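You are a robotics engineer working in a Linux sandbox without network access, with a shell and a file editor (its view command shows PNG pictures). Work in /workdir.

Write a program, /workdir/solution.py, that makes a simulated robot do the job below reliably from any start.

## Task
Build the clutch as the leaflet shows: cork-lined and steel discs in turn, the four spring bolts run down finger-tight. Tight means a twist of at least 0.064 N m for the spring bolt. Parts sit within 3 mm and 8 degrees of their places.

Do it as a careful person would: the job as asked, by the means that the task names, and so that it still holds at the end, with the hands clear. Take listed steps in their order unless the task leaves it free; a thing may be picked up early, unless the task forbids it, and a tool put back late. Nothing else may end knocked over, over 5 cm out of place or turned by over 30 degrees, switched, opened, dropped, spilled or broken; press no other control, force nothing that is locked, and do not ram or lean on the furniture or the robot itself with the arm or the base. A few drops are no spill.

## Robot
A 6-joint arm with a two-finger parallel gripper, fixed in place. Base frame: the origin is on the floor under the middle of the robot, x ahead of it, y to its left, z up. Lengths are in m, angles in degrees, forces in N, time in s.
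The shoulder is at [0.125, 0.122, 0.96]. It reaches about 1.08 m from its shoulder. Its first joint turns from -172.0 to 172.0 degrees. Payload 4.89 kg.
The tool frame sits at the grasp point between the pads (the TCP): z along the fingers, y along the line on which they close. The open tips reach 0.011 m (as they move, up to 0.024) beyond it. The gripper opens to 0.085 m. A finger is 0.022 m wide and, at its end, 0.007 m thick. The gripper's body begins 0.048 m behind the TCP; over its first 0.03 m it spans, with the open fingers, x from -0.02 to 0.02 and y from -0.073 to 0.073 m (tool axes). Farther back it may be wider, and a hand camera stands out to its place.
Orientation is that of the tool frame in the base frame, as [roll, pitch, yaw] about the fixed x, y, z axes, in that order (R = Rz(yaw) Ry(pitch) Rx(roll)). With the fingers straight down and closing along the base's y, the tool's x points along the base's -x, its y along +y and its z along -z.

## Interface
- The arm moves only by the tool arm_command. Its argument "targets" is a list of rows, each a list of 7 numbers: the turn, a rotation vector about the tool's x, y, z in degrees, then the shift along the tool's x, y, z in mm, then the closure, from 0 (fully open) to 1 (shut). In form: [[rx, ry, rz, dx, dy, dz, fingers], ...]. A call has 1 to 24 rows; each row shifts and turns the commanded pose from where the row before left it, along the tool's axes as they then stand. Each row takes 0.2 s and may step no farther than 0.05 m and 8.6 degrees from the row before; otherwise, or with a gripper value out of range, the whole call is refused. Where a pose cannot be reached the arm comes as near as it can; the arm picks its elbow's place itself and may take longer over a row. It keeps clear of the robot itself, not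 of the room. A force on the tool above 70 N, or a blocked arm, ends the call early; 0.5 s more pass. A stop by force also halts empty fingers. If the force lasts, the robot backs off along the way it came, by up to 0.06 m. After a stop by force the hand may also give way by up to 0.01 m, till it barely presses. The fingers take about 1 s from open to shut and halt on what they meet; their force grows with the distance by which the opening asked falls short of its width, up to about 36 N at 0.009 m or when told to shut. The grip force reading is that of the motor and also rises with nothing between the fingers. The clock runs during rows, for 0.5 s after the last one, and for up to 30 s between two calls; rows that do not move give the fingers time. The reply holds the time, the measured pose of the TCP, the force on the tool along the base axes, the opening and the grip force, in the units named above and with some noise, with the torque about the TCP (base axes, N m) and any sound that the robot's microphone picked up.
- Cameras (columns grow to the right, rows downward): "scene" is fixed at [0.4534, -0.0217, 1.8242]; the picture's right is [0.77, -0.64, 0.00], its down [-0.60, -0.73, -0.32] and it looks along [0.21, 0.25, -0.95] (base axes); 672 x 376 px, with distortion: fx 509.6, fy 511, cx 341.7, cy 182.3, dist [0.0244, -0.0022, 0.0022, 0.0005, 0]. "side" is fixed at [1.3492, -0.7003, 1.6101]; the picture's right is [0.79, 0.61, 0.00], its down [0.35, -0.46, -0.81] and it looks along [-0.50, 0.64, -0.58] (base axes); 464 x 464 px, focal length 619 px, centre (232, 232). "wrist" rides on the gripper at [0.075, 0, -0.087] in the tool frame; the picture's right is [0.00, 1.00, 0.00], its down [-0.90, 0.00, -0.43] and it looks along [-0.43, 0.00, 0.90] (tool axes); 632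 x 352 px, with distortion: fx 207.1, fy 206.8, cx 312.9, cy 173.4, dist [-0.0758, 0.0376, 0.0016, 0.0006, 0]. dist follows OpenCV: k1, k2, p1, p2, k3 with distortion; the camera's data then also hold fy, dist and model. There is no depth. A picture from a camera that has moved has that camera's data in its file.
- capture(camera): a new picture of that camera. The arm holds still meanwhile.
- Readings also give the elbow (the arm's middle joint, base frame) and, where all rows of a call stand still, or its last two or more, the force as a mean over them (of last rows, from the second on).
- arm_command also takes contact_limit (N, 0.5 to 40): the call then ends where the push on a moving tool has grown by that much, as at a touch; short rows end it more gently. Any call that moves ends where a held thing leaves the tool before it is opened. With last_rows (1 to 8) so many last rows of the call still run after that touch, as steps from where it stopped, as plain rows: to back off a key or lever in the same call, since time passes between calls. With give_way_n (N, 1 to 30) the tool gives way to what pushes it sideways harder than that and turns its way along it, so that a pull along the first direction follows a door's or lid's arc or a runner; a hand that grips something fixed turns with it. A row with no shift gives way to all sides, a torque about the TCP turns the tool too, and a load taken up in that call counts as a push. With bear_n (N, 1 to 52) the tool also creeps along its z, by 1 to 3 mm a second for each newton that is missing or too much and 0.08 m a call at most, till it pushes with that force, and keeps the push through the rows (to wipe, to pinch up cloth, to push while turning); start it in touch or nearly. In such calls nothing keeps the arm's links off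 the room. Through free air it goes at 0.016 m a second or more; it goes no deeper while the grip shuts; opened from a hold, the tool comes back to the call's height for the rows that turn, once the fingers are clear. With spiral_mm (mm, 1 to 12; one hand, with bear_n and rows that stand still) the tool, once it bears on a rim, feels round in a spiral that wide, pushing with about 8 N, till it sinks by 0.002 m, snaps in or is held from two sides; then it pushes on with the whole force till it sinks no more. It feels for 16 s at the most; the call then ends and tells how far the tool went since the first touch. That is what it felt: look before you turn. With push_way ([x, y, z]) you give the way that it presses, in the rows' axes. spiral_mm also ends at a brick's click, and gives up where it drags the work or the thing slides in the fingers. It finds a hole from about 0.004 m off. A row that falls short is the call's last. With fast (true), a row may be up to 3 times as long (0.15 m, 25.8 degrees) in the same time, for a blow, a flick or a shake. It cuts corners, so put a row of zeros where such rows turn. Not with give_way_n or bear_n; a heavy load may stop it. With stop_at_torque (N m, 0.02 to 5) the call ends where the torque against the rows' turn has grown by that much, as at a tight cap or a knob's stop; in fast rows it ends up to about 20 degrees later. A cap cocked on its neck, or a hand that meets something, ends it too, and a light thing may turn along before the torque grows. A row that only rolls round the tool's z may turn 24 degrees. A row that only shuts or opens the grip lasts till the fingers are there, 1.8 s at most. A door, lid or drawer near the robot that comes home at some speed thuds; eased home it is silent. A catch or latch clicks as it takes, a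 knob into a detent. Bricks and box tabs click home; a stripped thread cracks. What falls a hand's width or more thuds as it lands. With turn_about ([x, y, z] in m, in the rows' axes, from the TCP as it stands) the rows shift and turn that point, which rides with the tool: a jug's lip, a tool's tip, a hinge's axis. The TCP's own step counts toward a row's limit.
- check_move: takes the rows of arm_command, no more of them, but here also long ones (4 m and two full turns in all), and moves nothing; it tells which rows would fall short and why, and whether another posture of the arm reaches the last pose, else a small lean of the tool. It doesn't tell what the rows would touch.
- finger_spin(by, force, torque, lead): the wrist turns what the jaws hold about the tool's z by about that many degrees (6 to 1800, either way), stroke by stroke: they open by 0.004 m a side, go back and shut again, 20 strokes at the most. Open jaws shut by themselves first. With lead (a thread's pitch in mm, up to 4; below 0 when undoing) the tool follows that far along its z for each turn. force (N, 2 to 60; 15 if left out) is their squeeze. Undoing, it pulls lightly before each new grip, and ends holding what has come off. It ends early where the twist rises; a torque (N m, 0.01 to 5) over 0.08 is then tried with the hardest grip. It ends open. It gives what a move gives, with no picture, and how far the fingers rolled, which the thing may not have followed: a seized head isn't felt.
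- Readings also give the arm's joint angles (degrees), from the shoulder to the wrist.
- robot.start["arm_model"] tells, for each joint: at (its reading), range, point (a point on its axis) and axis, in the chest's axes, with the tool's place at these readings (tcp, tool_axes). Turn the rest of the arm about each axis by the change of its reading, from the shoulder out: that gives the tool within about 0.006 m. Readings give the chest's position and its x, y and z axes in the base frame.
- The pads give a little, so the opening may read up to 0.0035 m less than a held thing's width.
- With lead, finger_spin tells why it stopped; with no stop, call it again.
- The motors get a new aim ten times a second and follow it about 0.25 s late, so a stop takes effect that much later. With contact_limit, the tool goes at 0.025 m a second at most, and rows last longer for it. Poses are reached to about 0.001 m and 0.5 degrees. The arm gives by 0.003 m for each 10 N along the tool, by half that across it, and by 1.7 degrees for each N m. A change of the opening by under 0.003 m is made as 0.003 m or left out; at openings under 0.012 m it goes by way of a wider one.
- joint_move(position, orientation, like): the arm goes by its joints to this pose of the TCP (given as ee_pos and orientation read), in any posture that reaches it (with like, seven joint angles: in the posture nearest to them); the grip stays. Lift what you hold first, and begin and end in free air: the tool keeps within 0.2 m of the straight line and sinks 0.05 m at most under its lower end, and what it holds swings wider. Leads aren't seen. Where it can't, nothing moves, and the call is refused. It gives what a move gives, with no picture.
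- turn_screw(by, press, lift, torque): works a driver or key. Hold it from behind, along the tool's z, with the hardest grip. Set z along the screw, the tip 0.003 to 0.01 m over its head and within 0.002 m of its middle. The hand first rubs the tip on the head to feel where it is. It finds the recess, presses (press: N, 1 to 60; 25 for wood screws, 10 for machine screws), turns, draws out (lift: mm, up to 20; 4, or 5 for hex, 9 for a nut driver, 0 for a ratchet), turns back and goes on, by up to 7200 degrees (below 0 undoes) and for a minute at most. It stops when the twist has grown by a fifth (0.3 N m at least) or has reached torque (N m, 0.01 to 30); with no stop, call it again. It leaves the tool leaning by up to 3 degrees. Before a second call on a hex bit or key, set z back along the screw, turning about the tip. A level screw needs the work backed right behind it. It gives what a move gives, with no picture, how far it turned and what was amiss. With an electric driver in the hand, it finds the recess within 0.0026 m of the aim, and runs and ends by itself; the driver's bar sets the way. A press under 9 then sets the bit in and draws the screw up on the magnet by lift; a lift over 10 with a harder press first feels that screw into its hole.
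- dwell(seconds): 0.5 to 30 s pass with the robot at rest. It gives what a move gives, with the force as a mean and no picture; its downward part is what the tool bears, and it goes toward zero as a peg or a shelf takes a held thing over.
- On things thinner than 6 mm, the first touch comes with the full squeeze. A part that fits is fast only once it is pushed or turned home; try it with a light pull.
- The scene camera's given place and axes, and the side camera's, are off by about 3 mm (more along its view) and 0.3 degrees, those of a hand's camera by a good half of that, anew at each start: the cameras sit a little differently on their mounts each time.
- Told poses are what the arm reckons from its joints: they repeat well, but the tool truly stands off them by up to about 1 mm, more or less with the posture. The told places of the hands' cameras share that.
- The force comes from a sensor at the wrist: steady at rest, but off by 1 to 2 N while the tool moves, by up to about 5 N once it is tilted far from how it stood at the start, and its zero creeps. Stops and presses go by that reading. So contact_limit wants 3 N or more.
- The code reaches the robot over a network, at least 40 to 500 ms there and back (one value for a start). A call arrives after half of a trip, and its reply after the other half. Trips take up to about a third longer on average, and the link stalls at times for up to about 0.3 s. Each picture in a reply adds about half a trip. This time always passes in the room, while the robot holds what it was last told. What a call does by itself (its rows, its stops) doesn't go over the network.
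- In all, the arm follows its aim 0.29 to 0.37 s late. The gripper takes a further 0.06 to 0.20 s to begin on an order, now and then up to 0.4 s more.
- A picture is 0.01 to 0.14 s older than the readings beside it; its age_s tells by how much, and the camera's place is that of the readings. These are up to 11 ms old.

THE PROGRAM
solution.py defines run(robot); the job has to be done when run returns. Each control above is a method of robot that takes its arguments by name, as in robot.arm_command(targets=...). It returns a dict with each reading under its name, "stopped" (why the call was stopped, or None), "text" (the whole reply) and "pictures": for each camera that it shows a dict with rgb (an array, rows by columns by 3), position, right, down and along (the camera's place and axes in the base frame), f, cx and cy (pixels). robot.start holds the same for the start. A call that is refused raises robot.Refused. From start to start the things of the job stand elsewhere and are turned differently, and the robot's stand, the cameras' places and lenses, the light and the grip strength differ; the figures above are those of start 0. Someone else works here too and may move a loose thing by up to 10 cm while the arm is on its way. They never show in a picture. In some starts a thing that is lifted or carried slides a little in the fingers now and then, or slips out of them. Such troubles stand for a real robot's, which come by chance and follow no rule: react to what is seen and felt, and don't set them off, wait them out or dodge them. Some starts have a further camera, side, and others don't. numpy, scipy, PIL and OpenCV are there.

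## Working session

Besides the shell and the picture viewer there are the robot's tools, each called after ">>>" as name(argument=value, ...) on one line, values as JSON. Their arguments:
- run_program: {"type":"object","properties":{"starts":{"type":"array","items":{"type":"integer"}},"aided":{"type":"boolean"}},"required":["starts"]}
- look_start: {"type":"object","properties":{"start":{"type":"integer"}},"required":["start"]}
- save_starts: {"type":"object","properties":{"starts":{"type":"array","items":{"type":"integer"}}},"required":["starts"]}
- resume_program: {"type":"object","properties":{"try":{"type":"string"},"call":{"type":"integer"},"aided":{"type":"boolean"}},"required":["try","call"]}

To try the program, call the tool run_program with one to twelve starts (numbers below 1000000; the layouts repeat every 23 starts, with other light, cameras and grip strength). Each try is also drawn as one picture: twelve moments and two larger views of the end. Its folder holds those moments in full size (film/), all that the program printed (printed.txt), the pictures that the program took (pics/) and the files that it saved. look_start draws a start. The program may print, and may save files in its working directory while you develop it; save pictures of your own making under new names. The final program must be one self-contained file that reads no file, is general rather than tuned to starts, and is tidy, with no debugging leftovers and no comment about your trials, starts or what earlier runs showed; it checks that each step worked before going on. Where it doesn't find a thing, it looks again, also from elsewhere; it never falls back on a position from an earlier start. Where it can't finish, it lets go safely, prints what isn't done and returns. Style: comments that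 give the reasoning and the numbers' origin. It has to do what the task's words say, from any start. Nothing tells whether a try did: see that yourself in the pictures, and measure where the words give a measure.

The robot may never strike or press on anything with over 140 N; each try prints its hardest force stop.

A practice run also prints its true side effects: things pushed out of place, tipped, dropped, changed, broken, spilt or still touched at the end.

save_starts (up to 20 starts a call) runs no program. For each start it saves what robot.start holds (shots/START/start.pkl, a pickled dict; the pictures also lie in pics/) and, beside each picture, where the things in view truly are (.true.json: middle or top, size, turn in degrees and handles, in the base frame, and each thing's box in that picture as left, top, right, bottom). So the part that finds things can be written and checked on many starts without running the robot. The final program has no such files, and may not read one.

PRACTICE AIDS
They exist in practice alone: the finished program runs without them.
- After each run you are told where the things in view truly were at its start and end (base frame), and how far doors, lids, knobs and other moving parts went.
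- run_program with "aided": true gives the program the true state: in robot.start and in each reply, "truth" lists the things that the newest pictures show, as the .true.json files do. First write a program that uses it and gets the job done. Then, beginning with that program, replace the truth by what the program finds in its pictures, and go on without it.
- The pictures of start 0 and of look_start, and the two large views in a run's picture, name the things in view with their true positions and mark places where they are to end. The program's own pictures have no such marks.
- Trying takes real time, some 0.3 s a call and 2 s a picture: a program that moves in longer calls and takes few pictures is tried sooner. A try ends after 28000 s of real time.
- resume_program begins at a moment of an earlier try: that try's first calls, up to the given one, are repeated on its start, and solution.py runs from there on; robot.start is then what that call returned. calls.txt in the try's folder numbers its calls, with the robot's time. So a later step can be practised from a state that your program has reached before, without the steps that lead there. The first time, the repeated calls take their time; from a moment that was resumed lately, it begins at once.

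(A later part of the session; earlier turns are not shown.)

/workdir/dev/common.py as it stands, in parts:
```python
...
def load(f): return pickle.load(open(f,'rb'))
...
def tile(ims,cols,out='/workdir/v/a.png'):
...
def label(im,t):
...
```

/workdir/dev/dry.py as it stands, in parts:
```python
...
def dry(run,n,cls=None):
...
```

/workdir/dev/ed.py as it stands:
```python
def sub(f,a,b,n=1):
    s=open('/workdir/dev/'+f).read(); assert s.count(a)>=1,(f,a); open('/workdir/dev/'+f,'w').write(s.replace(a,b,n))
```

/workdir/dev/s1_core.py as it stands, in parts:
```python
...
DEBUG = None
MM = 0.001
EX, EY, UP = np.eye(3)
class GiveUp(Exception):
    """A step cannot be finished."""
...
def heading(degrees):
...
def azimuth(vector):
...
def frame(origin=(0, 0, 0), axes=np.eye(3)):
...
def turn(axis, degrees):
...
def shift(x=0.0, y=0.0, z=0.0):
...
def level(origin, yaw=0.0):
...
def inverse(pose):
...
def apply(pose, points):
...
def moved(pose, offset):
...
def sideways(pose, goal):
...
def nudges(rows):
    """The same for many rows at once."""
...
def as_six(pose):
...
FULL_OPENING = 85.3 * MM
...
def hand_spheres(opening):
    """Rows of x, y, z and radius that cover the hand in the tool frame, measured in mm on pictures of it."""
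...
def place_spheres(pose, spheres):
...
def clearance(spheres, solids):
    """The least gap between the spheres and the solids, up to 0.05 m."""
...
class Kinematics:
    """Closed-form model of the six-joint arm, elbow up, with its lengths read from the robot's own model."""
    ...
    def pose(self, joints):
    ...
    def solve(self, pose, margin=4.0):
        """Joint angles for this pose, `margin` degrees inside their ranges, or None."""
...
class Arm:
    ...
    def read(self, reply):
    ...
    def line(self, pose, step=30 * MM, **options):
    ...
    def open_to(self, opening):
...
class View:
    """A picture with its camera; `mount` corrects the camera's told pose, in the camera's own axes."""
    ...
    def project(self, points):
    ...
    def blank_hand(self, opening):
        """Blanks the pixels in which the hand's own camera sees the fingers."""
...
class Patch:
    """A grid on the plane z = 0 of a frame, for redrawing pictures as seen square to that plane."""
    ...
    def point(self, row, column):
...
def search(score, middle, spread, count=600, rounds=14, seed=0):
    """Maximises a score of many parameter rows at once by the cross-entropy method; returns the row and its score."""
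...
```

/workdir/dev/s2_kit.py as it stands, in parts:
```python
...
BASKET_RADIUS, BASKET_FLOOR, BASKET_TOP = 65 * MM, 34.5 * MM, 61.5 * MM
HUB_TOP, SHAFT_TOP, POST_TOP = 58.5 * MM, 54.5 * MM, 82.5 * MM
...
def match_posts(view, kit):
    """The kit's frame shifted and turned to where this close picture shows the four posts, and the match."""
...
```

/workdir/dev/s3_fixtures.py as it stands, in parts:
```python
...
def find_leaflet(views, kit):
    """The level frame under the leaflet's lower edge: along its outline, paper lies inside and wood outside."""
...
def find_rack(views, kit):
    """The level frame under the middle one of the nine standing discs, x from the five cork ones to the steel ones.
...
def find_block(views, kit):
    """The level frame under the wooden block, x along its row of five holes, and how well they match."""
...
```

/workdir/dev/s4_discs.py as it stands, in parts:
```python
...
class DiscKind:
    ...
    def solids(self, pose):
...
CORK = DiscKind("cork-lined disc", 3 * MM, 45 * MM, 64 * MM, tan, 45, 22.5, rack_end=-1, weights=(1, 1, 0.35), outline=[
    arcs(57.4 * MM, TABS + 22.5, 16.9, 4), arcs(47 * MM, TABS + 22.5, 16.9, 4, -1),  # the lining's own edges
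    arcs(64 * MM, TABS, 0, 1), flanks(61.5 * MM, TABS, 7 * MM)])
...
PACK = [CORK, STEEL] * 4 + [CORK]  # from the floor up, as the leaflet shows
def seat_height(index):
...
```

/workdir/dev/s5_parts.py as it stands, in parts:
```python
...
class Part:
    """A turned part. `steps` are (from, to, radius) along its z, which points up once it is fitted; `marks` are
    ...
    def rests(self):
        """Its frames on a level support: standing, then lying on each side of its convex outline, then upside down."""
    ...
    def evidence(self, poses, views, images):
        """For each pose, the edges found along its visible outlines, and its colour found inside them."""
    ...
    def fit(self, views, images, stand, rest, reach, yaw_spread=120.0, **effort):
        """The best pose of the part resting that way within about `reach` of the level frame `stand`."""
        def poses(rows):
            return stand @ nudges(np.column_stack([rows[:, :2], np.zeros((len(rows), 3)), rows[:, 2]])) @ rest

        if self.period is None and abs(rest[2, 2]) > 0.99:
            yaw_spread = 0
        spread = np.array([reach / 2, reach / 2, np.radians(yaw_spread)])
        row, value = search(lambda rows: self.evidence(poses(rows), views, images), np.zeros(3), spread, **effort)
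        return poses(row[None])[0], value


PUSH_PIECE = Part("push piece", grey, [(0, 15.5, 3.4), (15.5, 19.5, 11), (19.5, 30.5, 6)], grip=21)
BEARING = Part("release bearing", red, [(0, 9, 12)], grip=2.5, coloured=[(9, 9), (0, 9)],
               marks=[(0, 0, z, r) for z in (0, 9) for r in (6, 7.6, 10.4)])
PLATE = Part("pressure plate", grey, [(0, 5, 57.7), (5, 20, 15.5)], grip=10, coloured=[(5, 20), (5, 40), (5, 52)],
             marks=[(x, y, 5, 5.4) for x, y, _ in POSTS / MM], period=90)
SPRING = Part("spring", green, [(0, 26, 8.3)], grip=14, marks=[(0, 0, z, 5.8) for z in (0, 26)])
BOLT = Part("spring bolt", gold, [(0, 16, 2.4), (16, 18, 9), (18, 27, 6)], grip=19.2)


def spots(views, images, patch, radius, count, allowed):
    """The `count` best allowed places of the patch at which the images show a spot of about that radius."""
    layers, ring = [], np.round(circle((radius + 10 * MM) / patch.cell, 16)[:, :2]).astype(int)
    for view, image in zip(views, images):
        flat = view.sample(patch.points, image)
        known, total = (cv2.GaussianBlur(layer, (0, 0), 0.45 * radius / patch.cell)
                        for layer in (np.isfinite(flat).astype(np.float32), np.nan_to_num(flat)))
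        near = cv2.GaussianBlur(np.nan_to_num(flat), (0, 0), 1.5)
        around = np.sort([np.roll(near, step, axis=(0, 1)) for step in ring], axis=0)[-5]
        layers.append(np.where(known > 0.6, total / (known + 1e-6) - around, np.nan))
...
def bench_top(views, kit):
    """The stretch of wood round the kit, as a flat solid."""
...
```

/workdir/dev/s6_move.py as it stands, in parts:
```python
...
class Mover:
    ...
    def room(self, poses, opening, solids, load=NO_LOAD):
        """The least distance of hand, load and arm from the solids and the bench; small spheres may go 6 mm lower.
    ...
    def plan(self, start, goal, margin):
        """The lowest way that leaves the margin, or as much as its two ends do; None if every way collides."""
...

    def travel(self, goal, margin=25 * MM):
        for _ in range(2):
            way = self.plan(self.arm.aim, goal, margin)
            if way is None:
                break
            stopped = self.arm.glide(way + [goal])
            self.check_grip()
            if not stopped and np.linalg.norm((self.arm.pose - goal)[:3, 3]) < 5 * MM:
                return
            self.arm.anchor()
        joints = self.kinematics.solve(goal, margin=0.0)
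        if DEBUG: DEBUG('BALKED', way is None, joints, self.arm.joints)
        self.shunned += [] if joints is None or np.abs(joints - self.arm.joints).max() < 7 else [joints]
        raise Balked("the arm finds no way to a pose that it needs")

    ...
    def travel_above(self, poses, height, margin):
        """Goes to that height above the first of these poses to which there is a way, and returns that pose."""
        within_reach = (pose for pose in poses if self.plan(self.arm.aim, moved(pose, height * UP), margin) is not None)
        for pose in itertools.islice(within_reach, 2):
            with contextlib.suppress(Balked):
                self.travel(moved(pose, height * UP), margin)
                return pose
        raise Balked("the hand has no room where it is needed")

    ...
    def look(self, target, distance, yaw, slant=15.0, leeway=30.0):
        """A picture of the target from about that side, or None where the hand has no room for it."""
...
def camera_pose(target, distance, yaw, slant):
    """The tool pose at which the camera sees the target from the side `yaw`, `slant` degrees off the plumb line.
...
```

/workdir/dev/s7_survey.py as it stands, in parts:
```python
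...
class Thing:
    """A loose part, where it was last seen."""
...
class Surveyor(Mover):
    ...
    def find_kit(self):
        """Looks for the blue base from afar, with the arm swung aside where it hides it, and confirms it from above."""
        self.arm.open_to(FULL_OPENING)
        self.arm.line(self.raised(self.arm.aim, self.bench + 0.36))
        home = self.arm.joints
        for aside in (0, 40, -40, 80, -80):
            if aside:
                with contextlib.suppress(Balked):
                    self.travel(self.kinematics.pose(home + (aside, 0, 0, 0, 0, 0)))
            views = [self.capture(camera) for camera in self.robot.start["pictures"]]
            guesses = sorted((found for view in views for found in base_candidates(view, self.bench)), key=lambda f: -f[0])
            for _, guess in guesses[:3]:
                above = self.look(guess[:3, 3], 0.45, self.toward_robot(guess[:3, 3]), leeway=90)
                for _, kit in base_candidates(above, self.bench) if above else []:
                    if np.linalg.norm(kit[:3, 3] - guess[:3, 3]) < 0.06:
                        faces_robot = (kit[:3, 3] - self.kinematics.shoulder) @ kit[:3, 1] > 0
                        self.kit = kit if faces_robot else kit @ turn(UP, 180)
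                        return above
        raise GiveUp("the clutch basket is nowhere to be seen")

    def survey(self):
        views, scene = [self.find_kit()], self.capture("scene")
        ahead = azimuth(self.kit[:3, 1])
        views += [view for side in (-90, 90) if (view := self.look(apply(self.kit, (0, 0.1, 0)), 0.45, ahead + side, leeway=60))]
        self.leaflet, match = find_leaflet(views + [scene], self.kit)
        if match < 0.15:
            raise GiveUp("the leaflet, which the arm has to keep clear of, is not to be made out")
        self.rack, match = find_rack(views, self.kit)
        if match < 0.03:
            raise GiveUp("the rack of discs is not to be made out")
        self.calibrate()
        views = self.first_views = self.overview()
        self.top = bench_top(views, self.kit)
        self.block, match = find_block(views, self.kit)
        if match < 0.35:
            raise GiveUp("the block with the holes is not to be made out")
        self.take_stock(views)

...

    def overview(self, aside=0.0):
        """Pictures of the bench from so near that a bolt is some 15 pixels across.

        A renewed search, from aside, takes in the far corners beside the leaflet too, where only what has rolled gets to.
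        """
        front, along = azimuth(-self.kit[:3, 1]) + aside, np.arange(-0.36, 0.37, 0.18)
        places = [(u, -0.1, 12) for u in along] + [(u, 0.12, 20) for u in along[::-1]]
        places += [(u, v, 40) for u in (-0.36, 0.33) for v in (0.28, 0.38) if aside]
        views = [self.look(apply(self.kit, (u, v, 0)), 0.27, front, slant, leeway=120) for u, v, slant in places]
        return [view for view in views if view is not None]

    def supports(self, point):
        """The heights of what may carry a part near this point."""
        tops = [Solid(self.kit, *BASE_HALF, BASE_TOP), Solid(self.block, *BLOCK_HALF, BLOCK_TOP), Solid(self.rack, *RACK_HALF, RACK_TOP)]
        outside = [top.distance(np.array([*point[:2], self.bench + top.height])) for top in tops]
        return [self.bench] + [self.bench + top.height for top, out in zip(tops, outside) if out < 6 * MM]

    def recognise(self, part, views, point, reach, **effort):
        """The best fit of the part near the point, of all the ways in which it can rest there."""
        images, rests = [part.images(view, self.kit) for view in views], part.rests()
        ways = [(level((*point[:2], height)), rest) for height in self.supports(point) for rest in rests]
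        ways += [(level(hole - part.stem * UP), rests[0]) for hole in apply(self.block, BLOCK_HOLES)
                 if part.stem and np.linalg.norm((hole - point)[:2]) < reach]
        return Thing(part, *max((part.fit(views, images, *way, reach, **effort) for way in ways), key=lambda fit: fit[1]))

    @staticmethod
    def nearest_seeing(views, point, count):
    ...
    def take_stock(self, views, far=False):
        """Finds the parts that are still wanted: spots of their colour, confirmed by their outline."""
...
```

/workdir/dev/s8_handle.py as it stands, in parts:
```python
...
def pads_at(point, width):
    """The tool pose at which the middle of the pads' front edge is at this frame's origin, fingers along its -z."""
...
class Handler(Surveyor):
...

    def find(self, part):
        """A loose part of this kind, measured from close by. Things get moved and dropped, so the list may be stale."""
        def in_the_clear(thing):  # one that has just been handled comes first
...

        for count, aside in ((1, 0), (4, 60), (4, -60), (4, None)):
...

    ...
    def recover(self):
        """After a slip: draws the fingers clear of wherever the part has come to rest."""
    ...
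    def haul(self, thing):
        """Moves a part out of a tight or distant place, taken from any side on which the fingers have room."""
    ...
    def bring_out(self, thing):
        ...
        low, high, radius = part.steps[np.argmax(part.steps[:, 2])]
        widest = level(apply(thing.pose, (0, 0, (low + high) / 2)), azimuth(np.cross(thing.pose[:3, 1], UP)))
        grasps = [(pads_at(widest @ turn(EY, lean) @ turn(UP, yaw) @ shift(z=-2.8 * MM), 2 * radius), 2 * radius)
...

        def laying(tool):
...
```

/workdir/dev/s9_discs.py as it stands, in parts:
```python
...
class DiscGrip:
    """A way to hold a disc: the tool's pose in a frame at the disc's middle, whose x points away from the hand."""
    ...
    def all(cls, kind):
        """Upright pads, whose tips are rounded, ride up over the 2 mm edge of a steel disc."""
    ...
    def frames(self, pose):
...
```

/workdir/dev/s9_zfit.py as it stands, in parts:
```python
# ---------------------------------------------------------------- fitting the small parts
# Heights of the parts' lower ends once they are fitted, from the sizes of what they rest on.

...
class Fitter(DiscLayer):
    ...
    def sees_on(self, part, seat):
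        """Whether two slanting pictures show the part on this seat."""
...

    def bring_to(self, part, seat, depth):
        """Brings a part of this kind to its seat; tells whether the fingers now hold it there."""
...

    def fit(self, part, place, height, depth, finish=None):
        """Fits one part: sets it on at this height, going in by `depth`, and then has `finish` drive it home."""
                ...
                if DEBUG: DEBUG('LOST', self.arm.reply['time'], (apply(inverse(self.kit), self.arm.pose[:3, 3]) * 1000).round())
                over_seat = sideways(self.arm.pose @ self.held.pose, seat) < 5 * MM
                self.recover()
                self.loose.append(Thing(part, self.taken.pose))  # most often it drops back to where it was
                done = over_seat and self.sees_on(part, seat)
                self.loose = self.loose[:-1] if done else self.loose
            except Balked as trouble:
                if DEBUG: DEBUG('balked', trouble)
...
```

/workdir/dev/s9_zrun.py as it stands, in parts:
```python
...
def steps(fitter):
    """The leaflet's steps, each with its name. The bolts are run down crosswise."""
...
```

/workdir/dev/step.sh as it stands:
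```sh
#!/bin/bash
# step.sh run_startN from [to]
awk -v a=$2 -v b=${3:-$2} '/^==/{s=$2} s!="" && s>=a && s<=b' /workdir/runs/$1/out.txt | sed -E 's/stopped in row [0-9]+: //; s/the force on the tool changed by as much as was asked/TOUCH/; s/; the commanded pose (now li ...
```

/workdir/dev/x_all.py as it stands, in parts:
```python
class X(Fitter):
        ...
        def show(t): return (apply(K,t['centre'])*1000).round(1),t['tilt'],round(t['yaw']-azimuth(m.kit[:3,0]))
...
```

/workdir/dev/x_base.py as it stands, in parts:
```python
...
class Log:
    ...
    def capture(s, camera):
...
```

```bash
cd /workdir/dev; python3 - <<'E'
from ed import sub
s=open('s7_survey.py').read()
a=s.index('    def survey(self):'); b=s.index('    def overview(self')
s=s[:a]+'''    def find_fixtures(self, distant, above):
        """Finds the leaflet, which the arm has to keep clear of, and the rack; more pictures are added till both show."""
        distant, views = distant + [self.capture("scene")], [above]
        for along, sides in ((0, (-90, 90)), (-0.2, (-135, 60)), (0.2, (135, -60))):
            target, ahead = apply(self.kit, (along, 0.1, 0)), azimuth(self.kit[:3, 1])
            views += [view for side in sides if (view := self.look(target, 0.45, ahead + side, leeway=60))]
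            (leaflet, paper), (rack, wood) = find_leaflet(distant + views, self.kit), find_rack(views, self.kit)
            if paper > 0.2 and wood > 0.03:
                self.leaflet, self.rack = leaflet, rack
                return
        raise GiveUp("the leaflet or the rack of discs is not to be made out")

    def calibrate(self):
        """Views from all round fix the camera's mount across the tool; near, far and slanting ones fix it along it."""
        for aside in (0, 20, -20):
            views, front = [], azimuth(-self.kit[:3, 1]) + aside
            for distance, side, slant in [(0.17, 90, 12), (0.16, 135, 15), (0.17, 45, 40), (0.25, 0, 12), (0.16, 0, 0),
                                          (0.17, -45, 40), (0.17, -90, 12), (0.16, -135, 15)]:
                view = self.look(apply(self.kit, (0, 0, POST_TOP)), distance, front + side, slant)
                match, kit = (0, None) if view is None else match_posts(view, self.kit)
                if match > 0.6:
                    views.append(view)
                    self.kit = kit
            mount, kit, error = calibrate(views, self.kit) if len(views) >= 4 else (None, None, np.inf)
            if error < 0.6:
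                self.mount, self.kit = mount, kit
                self.bench = self.leaflet[2, 3] = self.rack[2, 3] = kit[2, 3]
                return
        raise GiveUp("the four posts of the hub are not to be made out")

    def survey(self):
        self.find_fixtures(*self.find_kit())
        self.calibrate()
        for aside in (0, 60, -60):
            self.first_views += self.overview(aside)
            self.block, match = find_block(self.first_views, self.kit)
            if match > 0.35:
                self.top = bench_top(self.first_views, self.kit)
                self.take_stock(self.first_views)
                return
        raise GiveUp("the block with the holes is not to be made out")

'''+s[b:]
s=s.replace("                        return above\n","                        return views, above\n")
open('s7_survey.py','w').write(s)
E
./step.sh 058_start91 5 5 150; ./step.sh 058_start95 4 4 150;  grep -n " s5 " ../runs/058_start91/calls.log | sed -E 's/^([0-9]+):([0-9.]+).*rows ([0-9]+).*ee_pos: (\[[^]]*\]).*grip_width: ([0-9.]+).*chest axes: [^;]*/\2 \3 \4 \5/' | cut -c1-130 | sed -n 5,13p
```

```text
== 5 disc 6 of the pack (steel disc) 47 394 41
rack 2 0.32 [-0.1 0.2 0.4 0.1 -0.1 0.8]
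take True -1.0 0.002 [-0.1 0.1 -0. ]
LOST
 wedge 0.06
 ring [0.03 0.22 0.12 0.5 0. ]
 wedge 0.04
 ring [0.02 0.11 0.16 0.5 0.04]
see False
 T [-46.8 0.7 58.8] 22 148
rack 2 0.08 [ 0. 7.5 -4.9 0.1 0.5 14. ]
stray [0.3 0.36 0.18 0.3 0.4 0.33 0.19 0.35]
 close 0.44 [-48. 0.1 60. ] 22
take False -0.76 0.016 [-0.8 -0.5 4.5]
dip 0 -0.0
see False
 T [-46.8 0.7 58.8] 22 148
stray []
stray []
stray []
END GiveUp('a steel disc has gone astray and is not to be found') 
== 4 disc 5 of the pack (cork-lined disc) 42 346 37
rack -2 0.31 [ 0. -0.1 -0.6 -0.1 0. 0.1]
take True -1.0 0.0033 [-0.4 0. -0.6]
LOST
 ring [0.07 0.07 0.04 0. 0. ]
 ring [0.06 0.04 0.07 0. 0. ]
see False
 T [ 0.6 -0.2 41.3] 0 135
rack -2 0.1 [ -0.9 -0.7 -23.6 6.4 -2.9 3.3]
stray [0.21 0.21 0.21 0.13 0.28 0.19 0.12 0.13]
 close 0.24 [-386.7 368.9 74.1] 28
take True -0.38 0.0 [-0.9 -0.7 -0.5]
rack -2 0.29 [ -0.7 0.1 -30.3 -0.3 0.4 -44.5]
stray [0.21 0.2 0.16 0.27 0.12 0.27 0.1 0.1 ]
 close 0.09 [-400.4 406.8 27.2] 4
stray [0.39 0.33 0.27 0.23 0.35 0.36 0.12 0.24]
 close 0.22 [-400.9 449.7 1.7] 1
END GiveUp('the fingers have no room at a cork-lined disc') 
410.0 6 [0.5192, 0.4071, 0.8876] 0.0164
411.5 1 [0.5192, 0.4071, 0.8876] 0.002
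417.2 9 [0.5801, 0.3467, 0.8949] 0.002
419.8 10 [0.6989, 0.2092, 0.8724] 0.0; stopped in row 10: the held thing left the tool; the commanded pose is now the measured one
423.3 5 [0.6986, 0.2094, 0.9405] 0.0
425.3 1 [0.6986, 0.2094, 0.9405] 0.0846
429.4 16 [0.7187, 0.3098, 0.8663] 0.0846
433.9 15 [0.6679, 0.2851, 0.8923] 0.0846
437.0 6 [0.5255, 0.3876, 0.9343] 0.0846
```

View /workdir/runs/058_start91/film.png

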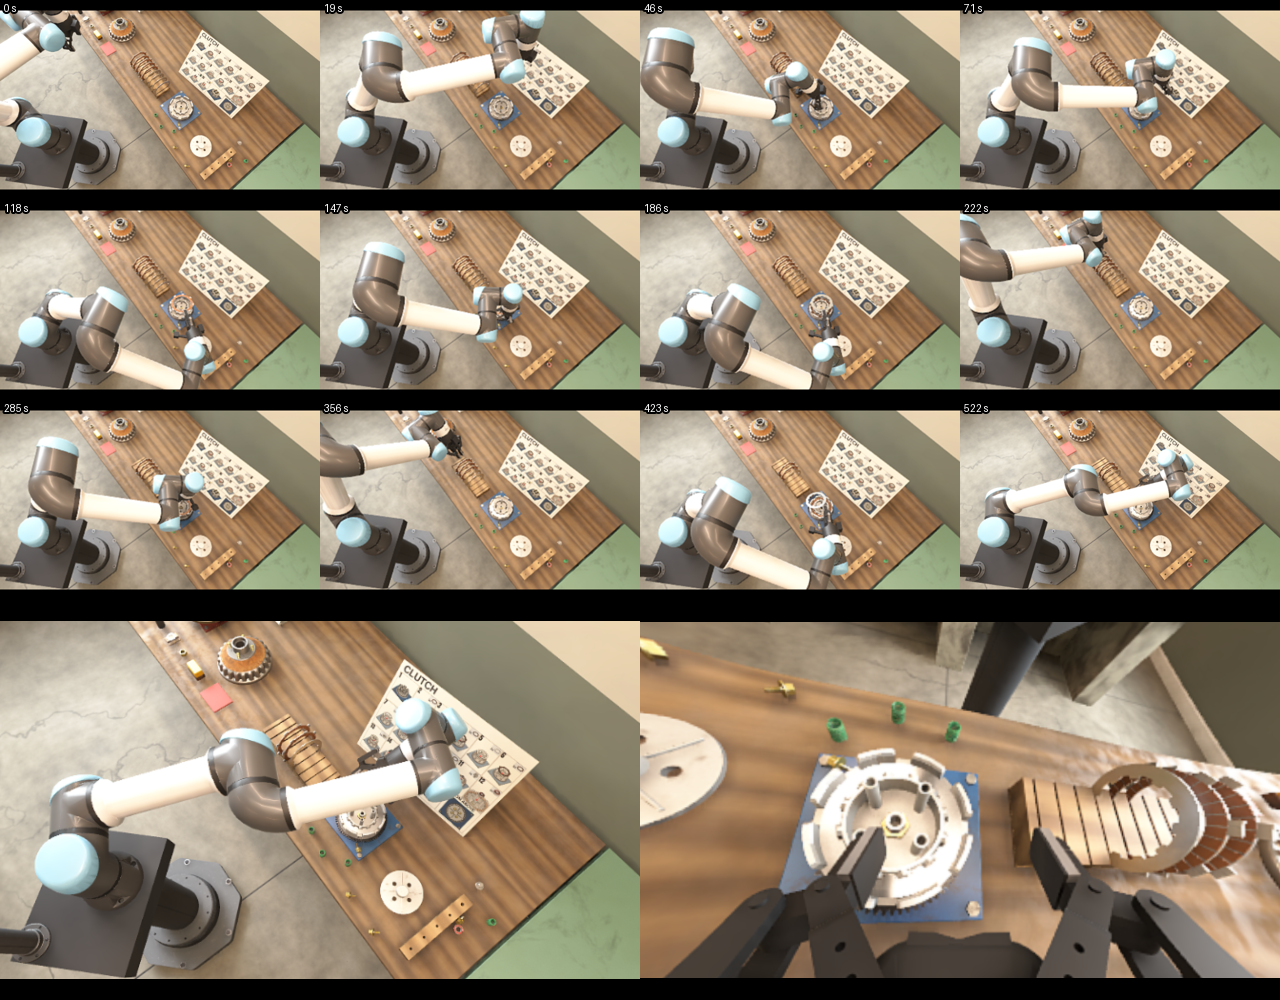

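```bash
cd /workdir/dev; tail -9 ../runs/058_start91/calls.log | sed -E 's/^([0-9.]+).*rows ([0-9]+).*ee_pos: (\[[^]]*\]); orientation: (\[[^]]*\]).*grip_width: ([0-9.]+).*joint angles: (\[[^]]*\]).*chest axes: [^;]*/\1 \2 \3 \4 \5 \6/' | cut -c1-200; cat > t_x.py <<'E'
from dry import *
import re
np.set_printoptions(suppress=True,precision=2)
R,m=dry('058_start91',5); m.racked.discard(2)
l=open('/workdir/runs/058_start91/calls.log').readlines()[-1]
g=lambda k: np.array(eval(re.search(k+r': (\[[^]]*\])',l).group(1)))
P=frame(g('ee_pos'),Rotation.from_euler('xyz',g('orientation'),degrees=True).as_matrix()); m.kinematics.present=m.arm.joints=g('joint angles')[Kinematics.REAL_JOINTS]
print(m.kinematics.solve(P,margin=2.0),apply(inverse(m.kit),P[:3,3]),m.kit[:3,:3].T@P[:3,2],m.kit[:3,:3].T@P[:3,0])
for w in (.025,.0846): print(w,m.room([P],w,m.solids()),[round(clearance(place_spheres(P,hand_spheres(w)),[s])*1000) for s in m.solids()][:11])
for h in (.01,.03,.06,.1,.15,.2): print(h,round(m.room([moved(P,h*UP)],.0846,m.solids()),3),end='; ')
m.arm.aim=P; m.arm.width=.0846
goal=camera_pose(apply(m.kit,(0,0,HUB_TOP)),.16,azimuth(-m.kit[:3,1]),0); print(m.plan(P,goal,.025) is None)
E
python3 t_x.py
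```

```text
500.0 10 [0.6572, 0.3072, 0.8855] [158.3, -45.9, -118.7] 0.016 [19.3, 65.9, 0.0, 26.5, 43.4, 99.9, -28.2]
501.0 1 [0.6573, 0.3073, 0.8639] [158.3, -45.9, -118.8] 0.016 [19.3, 66.3, 0.0, 28.7, 46.1, 99.9, -28.2]
504.3 13 [0.6577, 0.3072, 0.8458] [158.6, -46.0, -118.9] 0.016 [19.3, 66.9, 0.0, 30.2, 48.2, 100.0, -28.0]
505.5 1 [0.6576, 0.3072, 0.8454] [158.5, -46.0, -118.9] 0.025 [19.3, 66.9, 0.0, 30.3, 48.3, 100.0, -28.0]
507.4 5 [0.6792, 0.3208, 0.8676] [158.7, -45.9, -119.0] 0.025 [19.7, 79.5, 0.0, 1.4, 32.0, 99.7, -27.8]
509.3 1 [0.6791, 0.3205, 0.8676] [158.4, -45.7, -118.8] 0.085 [19.6, 78.8, 0.0, 2.7, 32.7, 99.6, -28.0]
511.0 1 [0.6791, 0.3205, 0.8676] [158.4, -45.7, -118.8] 0.085 [19.6, 78.8, 0.0, 2.7, 32.7, 99.6, -28.0]
516.0 1 [0.6791, 0.3205, 0.8676] [158.4, -45.7, -118.8] 0.085 [19.6, 78.8, 0.0, 2.7, 32.7, 99.6, -28.0]
521.5 1 [0.6791, 0.3205, 0.8676] [158.4, -45.7, -118.8] 0.085 [19.6, 78.8, 0.0, 2.7, 32.7, 99.6, -28.0]
None [-0.04  0.03  0.12] [-0.17 -0.74 -0.65] [ 0.19 -0.67  0.72]
0.025 -1.0 [50, 50, 36, 29, 34, 8, 32, 49, 50, 50, 50]
0.0846 -1.0 [50, 50, 37, 30, 15, 23, 47, 41, 50, 50, 50]
0.01 -1.0; 0.03 -1.0; 0.06 -1.0; 0.1 -1.0; 0.15 -1.0; 0.2 -1.0; True
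```

```bash
cd /workdir/dev; grep -n "def solve" -A28 s1_core.py; python3 - <<'E'
from ed import sub
sub('s6_move.py','''    def travel(self, goal, margin=25 * MM):
        for _ in range(2):
''','''    def get_free(self):
        """A straight move can end with the elbow stretched or a joint near its stop. No way can be planned from
        there, so the arm first takes the shortest step that leads to a workable pose with room round the hand."""
        arm = self.arm
        if self.room([arm.aim], arm.width, []) > -1:
            return
        sizes, solids = np.linspace(0.2, 1, 300), self.solids()
        poses = arm.aim @ nudges(arm.random.normal(size=(300, 6)) * np.outer(sizes, [0.02] * 3 + [0.1] * 3))
        rooms = np.array([self.room([pose], arm.width, solids, self.load) for pose in poses])
        if DEBUG: DEBUG('get free', arm.joints, rooms.max())
        if rooms.max() > 0:
            arm.line(poses[np.argmax(np.minimum(rooms, 0.02) - 0.02 * sizes)], step=8 * MM, contact_limit=8)

    def travel(self, goal, margin=25 * MM):
        for _ in range(2):
            self.get_free()
''')
sub('s6_move.py','''        within_reach = (pose for pose''','''        self.get_free()
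        within_reach = (pose for pose''')
E
sed -i '/^for /d' t_x.py; cat >> t_x.py <<'E'
R.pose=P; R.w=.0846; m.arm.closure=0; m.get_free(); print(as_six(inverse(P)@R.pose),(R.pose-P)[:3,3],R.j, m.plan(R.pose,goal,.025) is None)
R,m=dry('058_start95',4); m.racked.discard(-2); D=m.kit@shift(-.4009,.4497,.0017); print('leaflet',apply(inverse(m.kit),m.leaflet[:3,3]))
for grip in DiscGrip.all(CORK):
    T=[d@grip.tool for d in grip.frames(D)]; T=[t for t in T if t[2,2]<.1]
    print([round(m.room([t@shift(z=-b) for b in (.0025,.015,.035)],grip.opening,m.solids())*1000) if m.kinematics.solve(t) is not None else None for t in T])
E
python3 t_x.py; grep " s4 " ../runs/058_start95/calls.log | sed -E 's/^([0-9.]+).*rows ([0-9]+).*ee_pos: (\[[^]]*\]); orientation: (\[[^]]*\]).*grip_width: ([0-9.]+).*joint angles: (\[[^]]*\]).*chest axes: [^;]*/\1 \2 \3 \4 \5/' | cut -c1-140 | sed -n 5,10p
```

```text
237:    def solve(self, pose, margin=4.0):
238-        """Joint angles for this pose, `margin` degrees inside their ranges, or None."""
239-        z_axis = pose[:3, 2]
240-        centre = pose[:3, 3] - self.tool * z_axis - self.shoulder
241-        if np.hypot(*centre[:2]) < 1.5 * self.offset:
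242-            return None
243-        base = np.arctan2(centre[1], centre[0]) - np.arcsin(self.offset / np.hypot(*centre[:2]))
244-        ahead, side = np.array([np.cos(base), np.sin(base), 0]), np.array([-np.sin(base), np.cos(base), 0])
245-        swing = np.arccos(np.clip(z_axis @ side, -1, 1))
246-        if np.sin(swing) < 0.17:  # within 10 degrees of the wrist's singular posture
247-            return None
248-        normal = (np.cos(swing) * side - z_axis) / np.sin(swing)
249-        slope = np.arctan2(normal @ ahead, normal[2])
250-        link = np.cos(slope) * ahead - np.sin(slope) * UP
251-        out, high = (centre - self.wrist * link) @ ahead, (centre - self.wrist * link)[2]
252-        cosine = (out ** 2 + high ** 2 - self.upper ** 2 - self.fore ** 2) / (2 * self.upper * self.fore)
253-        if abs(cosine) > np.cos(np.radians(8 + margin)):  # a nearly straight elbow follows poorly
254-            return None
255-        bend = np.arccos(cosine)
256-        lift = np.arctan2(out, high) - np.arctan2(self.fore * np.sin(bend), self.upper + self.fore * cosine)
257-        roll = np.arctan2(pose[:3, 1] @ link, -pose[:3, 0] @ link)
258-        joints = np.degrees([base, lift, bend, lift + bend - slope, swing, roll])
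259-        low, high = np.minimum(self.limits[:, 0] + margin, self.present - 1), np.maximum(self.limits[:, 1] - margin, self.present + 1)
260-        return joints if ((low < joints) & (joints < high)).all() else None
261-
262-
263-class Arm:
264-    """Turns poses into rows, and keeps track of the commanded pose from which the rows count."""
265-
None [-0.04  0.03  0.12] [-0.17 -0.74 -0.65] [ 0.19 -0.67  0.72]
True
[ 0.01  0.01  0.   -0.03 -0.    0.01] [-0.01 -0.    0.01] [ 19.32  74.14  11.59  36.23  98.44 -27.29] False
leaflet [0.02 0.18 0.  ]
[None, None, None, None, None, None, None, None, None, None, None, None, None, None, None, None]
[None, None, None, None, None, None, None, None]
[None, None, None, None, None, None, None, None]
[None, None, None, None, None, None, None, None]
[None, None, None, None, None, None, None, None]
361.6 2 [0.4343, 0.491, 0.9222] [-179.7, 0.0, -135.0] 0.0159
363.8 6 [0.4349, 0.4915, 0.8879] [-179.7, 0.0, -135.0] 0.0159
365.2 1 [0.4348, 0.4915, 0.8879] [-179.7, 0.0, -135.0] 0.0033
367.9 6 [0.4248, 0.5001, 0.925] [-174.5, 0.1, -134.9] 0.0; stopped in row 5: the held thing left the tool; the commanded pose is now the mea
369.9 3 [0.4246, 0.4997, 0.9553] [-174.4, 0.1, -134.9] 0.0
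372.1 1 [0.4246, 0.4996, 0.9552] [-174.4, 0.1, -134.9] 0.0852
```

```bash
cd /workdir/dev; cat > t_x.py <<'E'
from dry import *
np.set_printoptions(suppress=True,precision=2)
R,m=dry('058_start95',4); m.racked.discard(-2); K=m.kinematics; print(K.limits.T,K.upper,K.fore,K.wrist,K.tool,K.offset, 'top',apply(inverse(m.kit),m.top.pose[:3,3]),m.top.half)
for lean in (0,10,20,30,40,48,55,60,70):
    ok=[r for r in np.arange(.5,1.2,.01) if K.solve(pads_at(level(K.shoulder*(1,1,0)+r*heading(50)+m.bench*UP,50)@turn(EY,-lean),.01)) is not None or K.solve(pads_at(level(K.shoulder*(1,1,0)+r*heading(50)+m.bench*UP,50)@turn(EY,-lean)@turn(UP,180),.01)) is not None]
    print(lean,np.round([min(ok),max(ok)],2) if ok else None,end='; ')
D=m.kit@shift(-.4009,.4497,.0017); print(D[:3,3],np.linalg.norm((D[:3,3]-K.shoulder)[:2]))
K.limits=K.limits*3
for grip in DiscGrip.all(CORK)[1:2]:
    for t in [d@grip.tool for d in grip.frames(D)]:
        if t[2,2]<.1: print(K.solve(t),end=' ')
E
python3 t_x.py; grep -n "^CORK\|^STEEL" -A2 s4_discs.py | cut -c1-200
```

```text
[[-106.  -15.    2.  -66. -170. -175.]
 [ 106.  112.  164.  273.  149.  175.]] 0.42498935395490967 0.3919711397584961 0.10002590000000003 0.24203880999999997 0.13396388 top [-0.12  0.09 -1.  ] [0.58 0.28]
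0 [0.5  0.92]; 10 [0.5  0.96]; 20 [0.5 1. ]; 30 [0.5  1.04]; 40 [0.5  1.06]; 48 [0.5  1.08]; 55 [0.5  1.08]; 60 [0.5  1.08]; 70 [0.58 1.07]; [0.72 0.87 0.75] 1.093946670979778
None None None None None None None None 117:CORK = DiscKind("cork-lined disc", 3 * MM, 45 * MM, 64 * MM, tan, 45, 22.5, rack_end=-1, weights=(1, 1, 0.35), outline=[
118-    arcs(57.4 * MM, TABS + 22.5, 16.9, 4), arcs(47 * MM, TABS + 22.5, 16.9, 4, -1),  # the lining's own edges
119-    arcs(64 * MM, TABS, 0, 1), flanks(61.5 * MM, TABS, 7 * MM)])
120:STEEL = DiscKind("steel disc", 2 * MM, 41 * MM, DISC_RADIUS, grey, 30, 0, rack_end=1, weights=(0, 1, 1), outline=[
121-    arcs(DISC_RADIUS, TEETH, 12, 5), arcs(41 * MM, TEETH, 0, 1, -1), arcs(45 * MM, TEETH + 15, 0, 1, -1),
122-    flanks(43 * MM, TEETH + 15, 5 * MM, -1)])
```

```bash
cd /workdir/dev
cat > slips.py <<'E'
import glob,re
for d in sorted(glob.glob('/workdir/runs/04[1-8]*')+glob.glob('/workdir/runs/05[078]*')):
    try: L=open(d+'/out.txt').read().split('\n')
    except: continue
    for i,l in enumerate(L):
        if l.startswith('=='): s=int(l.split()[1])
        if l=='LOST':
            nxt=[]
            for x in L[i+1:]:
                if x.startswith(('take','==','END')): break
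                if x.startswith((' close','rack')) or x.startswith('see True'): nxt.append(x)
            x=nxt[-1] if nxt else ''
            r='slot' if x.startswith('rack') else re.sub(r'\s+',' ',x.replace(' close','').replace('see True','seated'))[:34]
            print(d[14:17]+d[-2:],'cs'[s%2],r,end=' | ')
E
python3 slips.py
```

```text
04137 s slot | 04145 s  | 04337 c slot | 04337 c slot | 04342 s slot | 04350 c slot | 04351 c slot | 04457 c slot | 04457 c slot | 04459 s slot | 04462 c slot | 04557 c  -0.05 [-534.9 84.8 108.3] 16 | 04737 c slot | 04851 c slot | 05071 s slot | 05780 c  0.37 [-462. -22. 20.7] 18 | 05780 s seated [-0.1 0.2 43.5] 0 -180 | 05781 c slot | 05783 c slot | 05783 c slot | 05786 c slot | 05891 c slot | 05891 s  0.44 [-48. 0.1 60. ] 22 | 05892 c slot | 05895 c  0.24 [-386.7 368.9 74.1] 28 | 
```

```bash
cd /workdir/dev; python3 - <<'E'
from common import *
ims=[]
for s in (90,92,93,96,101,99):
    fs=sorted(glob.glob(f'/workdir/runs/058_start{s}/c*_s11.pkl')); P=[load(f) for f in fs]
    ov=[p for p in P if 'overview' in p['who']]
    if not ov: ov=P[4:]
    vs=[View(p,p['mount']) for p in ov[:10] if p['camera']=='wrist']; k=ov[0]['kit'][:3,3]
    v=min(vs,key=lambda v:np.linalg.norm(v.project(k+.05*UP)-(316,110))); ims.append(label(cv2.resize(v.rgb[:260],None,fx=.66,fy=.66,interpolation=cv2.INTER_AREA),s))
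tile(ims,3,'/tmp/a.png')
E
./step.sh 058_start90 11 11 110 | sed -n 7,16p;  ./step.sh 058_start92 11 11 110 | sed -n 7,16p; sed -n 1,22p s2_kit.py | grep "MM"
```

```text
DROP pressure plate [-12. 10. 131.]
 now []
LOST 914.3 [-12. 11. 186.]
inspect pressure plate [0. 0.09 0.19] [-235.2 260.1 10. ] -1.0
pressure plate [(0.2, -81, 43, 23, 160), (0.06, -47, 64, 10, 0), (0.05, -488, -196, 15, 160), (0.05, -7, -194,
release bearing []
spring [(0.53, 138, -86, 13, 0), (0.5, -58, -135, 13, 0), (0.5, -58, -135, 13, 0), (0.49, 413, -20, 13, 0), (0
spring bolt [(0.37, 144, -24, 7, 68), (0.36, 162, 26, 10, 108), (0.36, 187, -28, 10, 108), (0.35, 235, -70, 10
push piece []
inspect pressure plate [0.35 0.39 0.19] [-78.6 40.7 14.6] -0.94
sees pressure plate 0.25 0.1
inspect pressure plate [-0.01 -0.06 0.08] [163.2 67. 14.6] -0.94
inspect pressure plate [0.13 0.1 0.08] [149.8 92.5 10. ] 1.0
pressure plate [(0.46, 110, 97, 10, 180), (0.04, -477, -210, 15, 160), (0.04, -49, -195, 10, 180), (0.03, 41, 
release bearing []
spring [(0.56, 445, -21, 13, 0), (0.56, 445, -21, 13, 0), (0.54, 215, 122, 13, 0), (0.54, 215, 122, 13, 0), (0
spring bolt [(0.42, 310, 145, 7, 68), (0.42, 192, -80, 10, 108), (0.4, 76, -150, 10, 108), (0.31, 310, 144, 7,
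push piece []
inspect pressure plate [0.37 0.42 0.38] [110. 98.2 10. ] -1.0
take pressure plate there 0.38 TOUCH width 115.4 0.0853 err [ -0.5 -0.6 -19.5 -3.5 1.8 -3.8]
BASE_HALF, BASE_TOP = (90 * MM, 80 * MM), 8 * MM
BASE_SCREWS = [(x * 78 * MM, y * 68 * MM, 0) for x in (-1, 1) for y in (-1, 1)]
GEAR_RADIUS, GEAR_TOP = 75 * MM, 26 * MM
BASKET_RADIUS, BASKET_FLOOR, BASKET_TOP = 65 * MM, 34.5 * MM, 61.5 * MM
HUB_TOP, SHAFT_TOP, POST_TOP = 58.5 * MM, 54.5 * MM, 82.5 * MM
POSTS = circle(28 * MM, 4, POST_TOP, 45)
```

View /tmp/a.png

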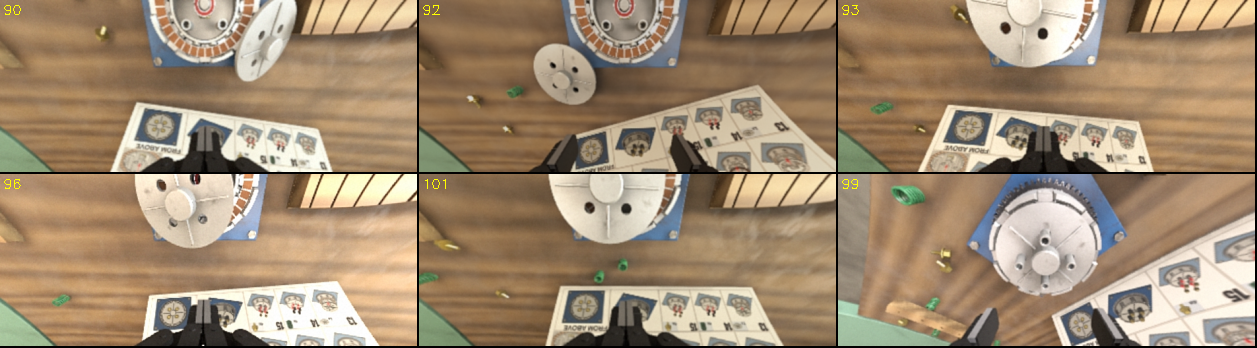

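```bash
cd /workdir/dev
grep -n "^def search" -A22 s1_core.py; python3 - <<'E'
from ed import sub
sub('s5_parts.py','''        return poses(row[None])[0], value

''','''        return poses(row[None])[0], value

    def fit_propped(self, views, images, pose):
        """The best pose near this one at any slight slant, as when one side rests on something else."""
        def poses(rows):
            return frame(pose[:3, 3]) @ nudges(rows) @ frame(axes=pose[:3, :3])

        spread = np.array([4 * MM, 4 * MM, 4 * MM, 0.1, 0.1, 0.3])
        row, value = search(lambda rows: self.evidence(poses(rows), views, images), np.zeros(6), spread, count=300, rounds=16)
        return poses(row[None])[0], value

''')
sub('s5_parts.py','''BOLT = Part("spring bolt", gold, [(0, 16, 2.4), (16, 18, 9), (18, 27, 6)], grip=19.2)
''','''BOLT = Part("spring bolt", gold, [(0, 16, 2.4), (16, 18, 9), (18, 27, 6)], grip=19.2)

# Heights of the parts' lower ends once they are fitted, from the sizes of what they rest on.
PIECE_SEAT = SHAFT_TOP - PUSH_PIECE.stem
BEARING_SEAT = PIECE_SEAT + PUSH_PIECE.steps[1, 1]
PLATE_SEAT = seat_height(len(PACK) - 1) + CORK.thickness / 2
SPRING_SEAT = PLATE_SEAT + PLATE.steps[0, 1]
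BOLT_START, BOLT_SEAT, BOLT_PITCH = POST_TOP - 2.5 * MM, POST_TOP - 8 * MM, 1 * MM  # its thread takes 2.5 mm in

# The height at which each stays if it drops onto the clutch: on the pack, on the posts or on the plate.
CLUTCH_TOP = {PUSH_PIECE: PLATE_SEAT, BEARING: PLATE_SEAT, PLATE: POST_TOP, SPRING: SPRING_SEAT, BOLT: SPRING_SEAT}
''')
s=open('s9_zfit.py').read(); a=s.index("# Heights of the parts' lower"); b=s.index("TWIST = "); s=s[:a]+'\n'+s[b:]; open('s9_zfit.py','w').write(s)
sub('s7_survey.py','''    def supports(self, point):
        """The heights of what may carry a part near this point."""
''','''    def supports(self, part, point):
        """The heights of what may carry a part near this point."""
        if np.linalg.norm((point - self.kit[:3, 3])[:2]) < BASKET_RADIUS:
            return [self.bench + CLUTCH_TOP[part]]
''')
sub('s7_survey.py','''self.supports(point) for rest in rests]''','''self.supports(part, point) for rest in rests]''')
sub('s7_survey.py','''        return Thing(part, *max((part.fit(views, images, *way, reach, **effort) for way in ways), key=lambda fit: fit[1]))
''','''        fits = [part.fit(views, images, *way, reach, **effort) for way in ways]
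        if part is PLATE and max(match for _, match in fits) < 0.45:  # wide as it is, it may lie partly on something else
            fits += [part.fit_propped(views, images, pose) for pose, _ in fits if pose[2, 2] > 0.99]
        return Thing(part, *max(fits, key=lambda fit: fit[1]))
''')
sub('s8_handle.py','''    def find(self, part):''','''    def on_clutch(self, part):
        """A part of this kind that has dropped onto the clutch and stayed there, or None."""
        top = self.kit @ shift(z=CLUTCH_TOP[part])
        self.arm.open_to(FULL_OPENING)
        views = [self.look(top[:3, 3], 0.18, azimuth(-self.kit[:3, 1]) + side, 20, leeway=45) for side in (-90, 0, 90)]
        views = [view for view in views if view is not None]
        if not views:
            return None
        images, places = [part.images(view, self.kit) for view in views], Patch(top, 52 * MM, 52 * MM, 2 * MM).points.reshape(-1, 3)
        for thing in self.fitted:  # what is fitted looks just the same
            places = places[np.linalg.norm((places - thing.middle)[:, :2], axis=1) > 12 * MM * (thing.part is part)]
        moves, rough = nudges(np.column_stack([places, np.zeros_like(places)])), []
        for rest in part.rests():
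            for yaw in range(0, 360, 30 if abs(rest[2, 2]) < 0.99 and part is not PLATE else 360):
                matches = part.evidence(moves @ turn(UP, yaw) @ rest, views, images)
                rough.append((matches.max(), places[matches.argmax()]))
        rough.sort(key=lambda entry: -entry[0])
        seen = max((self.recognise(part, views, point, 5 * MM, count=72, rounds=8) for _, point in rough[:3]), key=lambda thing: thing.match)
        if DEBUG: DEBUG('on clutch', part.name, round(float(seen.match), 2), (apply(inverse(self.kit), seen.middle) * 1000).round(1), round(seen.pose[2, 2], 2))
        return Thing(part, seen.pose) if seen.match > 0.33 else None

    def find(self, part):''')
sub('s8_handle.py','''        widest = level(apply(thing.pose, (0, 0, (low + high) / 2)), azimuth''','''        if 2 * radius > FULL_OPENING:
            return self.haul(thing)
        widest = level(apply(thing.pose, (0, 0, (low + high) / 2)), azimuth''')
sub('s9_zfit.py','''                over_seat = sideways(self.arm.pose @ self.held.pose, seat) < 5 * MM
                self.recover()
                self.loose.append(Thing(part, self.taken.pose))  # most often it drops back to where it was
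                done = over_seat and self.sees_on(part, seat)
                self.loose = self.loose[:-1] if done else self.loose
''','''                done = self.after_slip(part, seat)
''')
sub('s9_zfit.py','''    def bring_to(self''','''    def after_slip(self, part, seat):
        """Tells whether a part that has slipped dropped onto its seat; if not, notes where to look for it first."""
        off = sideways(self.arm.pose @ self.held.pose, seat)
        self.recover()
        if off < 5 * MM and self.sees_on(part, seat):
            return True
        stayed = self.on_clutch(part) if off < 0.13 else None  # the hand goes on for some 7 cm before it stops
        self.loose.append(stayed or Thing(part, self.taken.pose))  # most often it drops back to where it was
        return False

    def bring_to(self''')
E
cat > t_x.py <<'E'
from dry import *
np.set_printoptions(suppress=True,precision=2)
def V(p):
    v=View(p,p['mount']); v.blank_hand(p['width']); return v
for s in (92,90,93,96,101,94,99):
    R,m=dry(f'058_start{s}',11); P=[load(f) for f in sorted(glob.glob(f'/workdir/runs/058_start{s}/c*_s11.pkl'))]; K=inverse(m.kit)
    ov=[V(p) for p in P if 'overview' in p['who']][:10]
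    if not ov: continue
    t0=time.time(); vs=m.nearest_seeing(ov,apply(m.kit,(0,0,.08)),3); it=iter(vs); m.look=lambda *a,**k: next(it)
    common.DEBUG=print; m.on_clutch(PLATE); common.DEBUG=None
    if s in(92,90):
        ins=[i for i,p in enumerate(P) if 'inspect' in p['who']]
        for j in range(0,min(len(ins),18),3):
            vs=[V(P[i]) for i in ins[j:j+3]]; v=vs[0]; d=v.pose[:3,:3]@(turn(EX,12)[:3,2]); pt=v.position+d*((m.bench+.01-v.position[2])/d[2])
            t=m.recognise(PLATE,vs,pt,14*MM,count=150,rounds=12); print(s,(apply(K,pt)*1000).round(),'->',round(t.match,2),(apply(K,t.middle)*1000).round(1),round(np.degrees(np.arccos(t.pose[2,2]))))
    print(s,round(time.time()-t0))
E
python3 t_x.py
```

```text
427:def search(score, middle, spread, count=600, rounds=14, seed=0):
428-    """Maximises a score of many parameter rows at once by the cross-entropy method; returns the row and its score."""
429-    random = np.random.default_rng(seed)
430-    rows = middle + random.normal(size=(4 * count, len(middle))) * spread
431-    for _ in range(rounds):
432-        scores = score(rows)
433-        order = np.argsort(-scores)[:count // 12]
434-        best, top = rows[order], scores[order[0]]
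435-        pick = best[random.integers(len(best), size=(3, count))]
436-        rows = np.vstack([best, pick[0] + 0.5 * (pick[1] - pick[2]) + 0.01 * random.normal(size=pick[0].shape) * spread])
437-    return best[0], top
on clutch pressure plate 0.26 [ -3.7 -26.7  68.5] 0.94
92 [204.  33.  10.] -> 0.63 [205.9  32.2  10. ] 0
92 [205.  32.  10.] -> -0.01 [175.7  79.   -3.9] 39
92 [162.  67.  10.] -> 0.18 [149.2  90.5  15.6] 8
92 [109.  98.  10.] -> 0.63 [110.1  98.1  18.5] 8
92 [109.  98.  10.] -> 0.63 [110.3  98.2  18.7] 8
92 [109.  98.  10.] -> 0.63 [110.1  97.9  18.8] 8
92 17
on clutch pressure plate 0.3 [ 0.1  0.9 80.6] 0.97
90 [278. 227.  10.] -> 0.37 [280.6 226.7  10.7] 0
90 [-211.  121.   10.] -> 0.23 [-210.2  120.    10.1] 1
90 [-210.  121.   10.] -> -0.05 [-218.3  191.2   10. ] 180
90 [-73.  48.  10.] -> 0.32 [-78.7  40.9  14.6] 160
90 [-76.  43.  10.] -> 0.35 [-80.4  39.9  22.6] 160
90 [-73.  44.  10.] -> 0.31 [-80.9  35.7  22.6] 160
90 23Traceback (most recent call last):
  File "/workdir/dev/t_x.py", line 10, in <module>
    common.DEBUG=print; m.on_clutch(PLATE); common.DEBUG=None
                        ~~~~~~~~~~~^^^^^^^
  File "/workdir/dev/s8_handle.py", line 51, in on_clutch
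    views = [self.look(top[:3, 3], 0.18, azimuth(-self.kit[:3, 1]) + side, 20, leeway=45) for side in (-90, 0, 90)]
             ~~~~~~~~~^^^^^^^^^^^^^^^^^^^^^^^^^^^^^^^^^^^^^^^^^^^^^^^^^^^^^^^^^^^^^^^^^^^
  File "/workdir/dev/t_x.py", line 9, in <lambda>
    t0=time.time(); vs=m.nearest_seeing(ov,apply(m.kit,(0,0,.08)),3); it=iter(vs); m.look=lambda *a,**k: next(it)
                                                                                                         ~~~~^^^^
StopIteration
```

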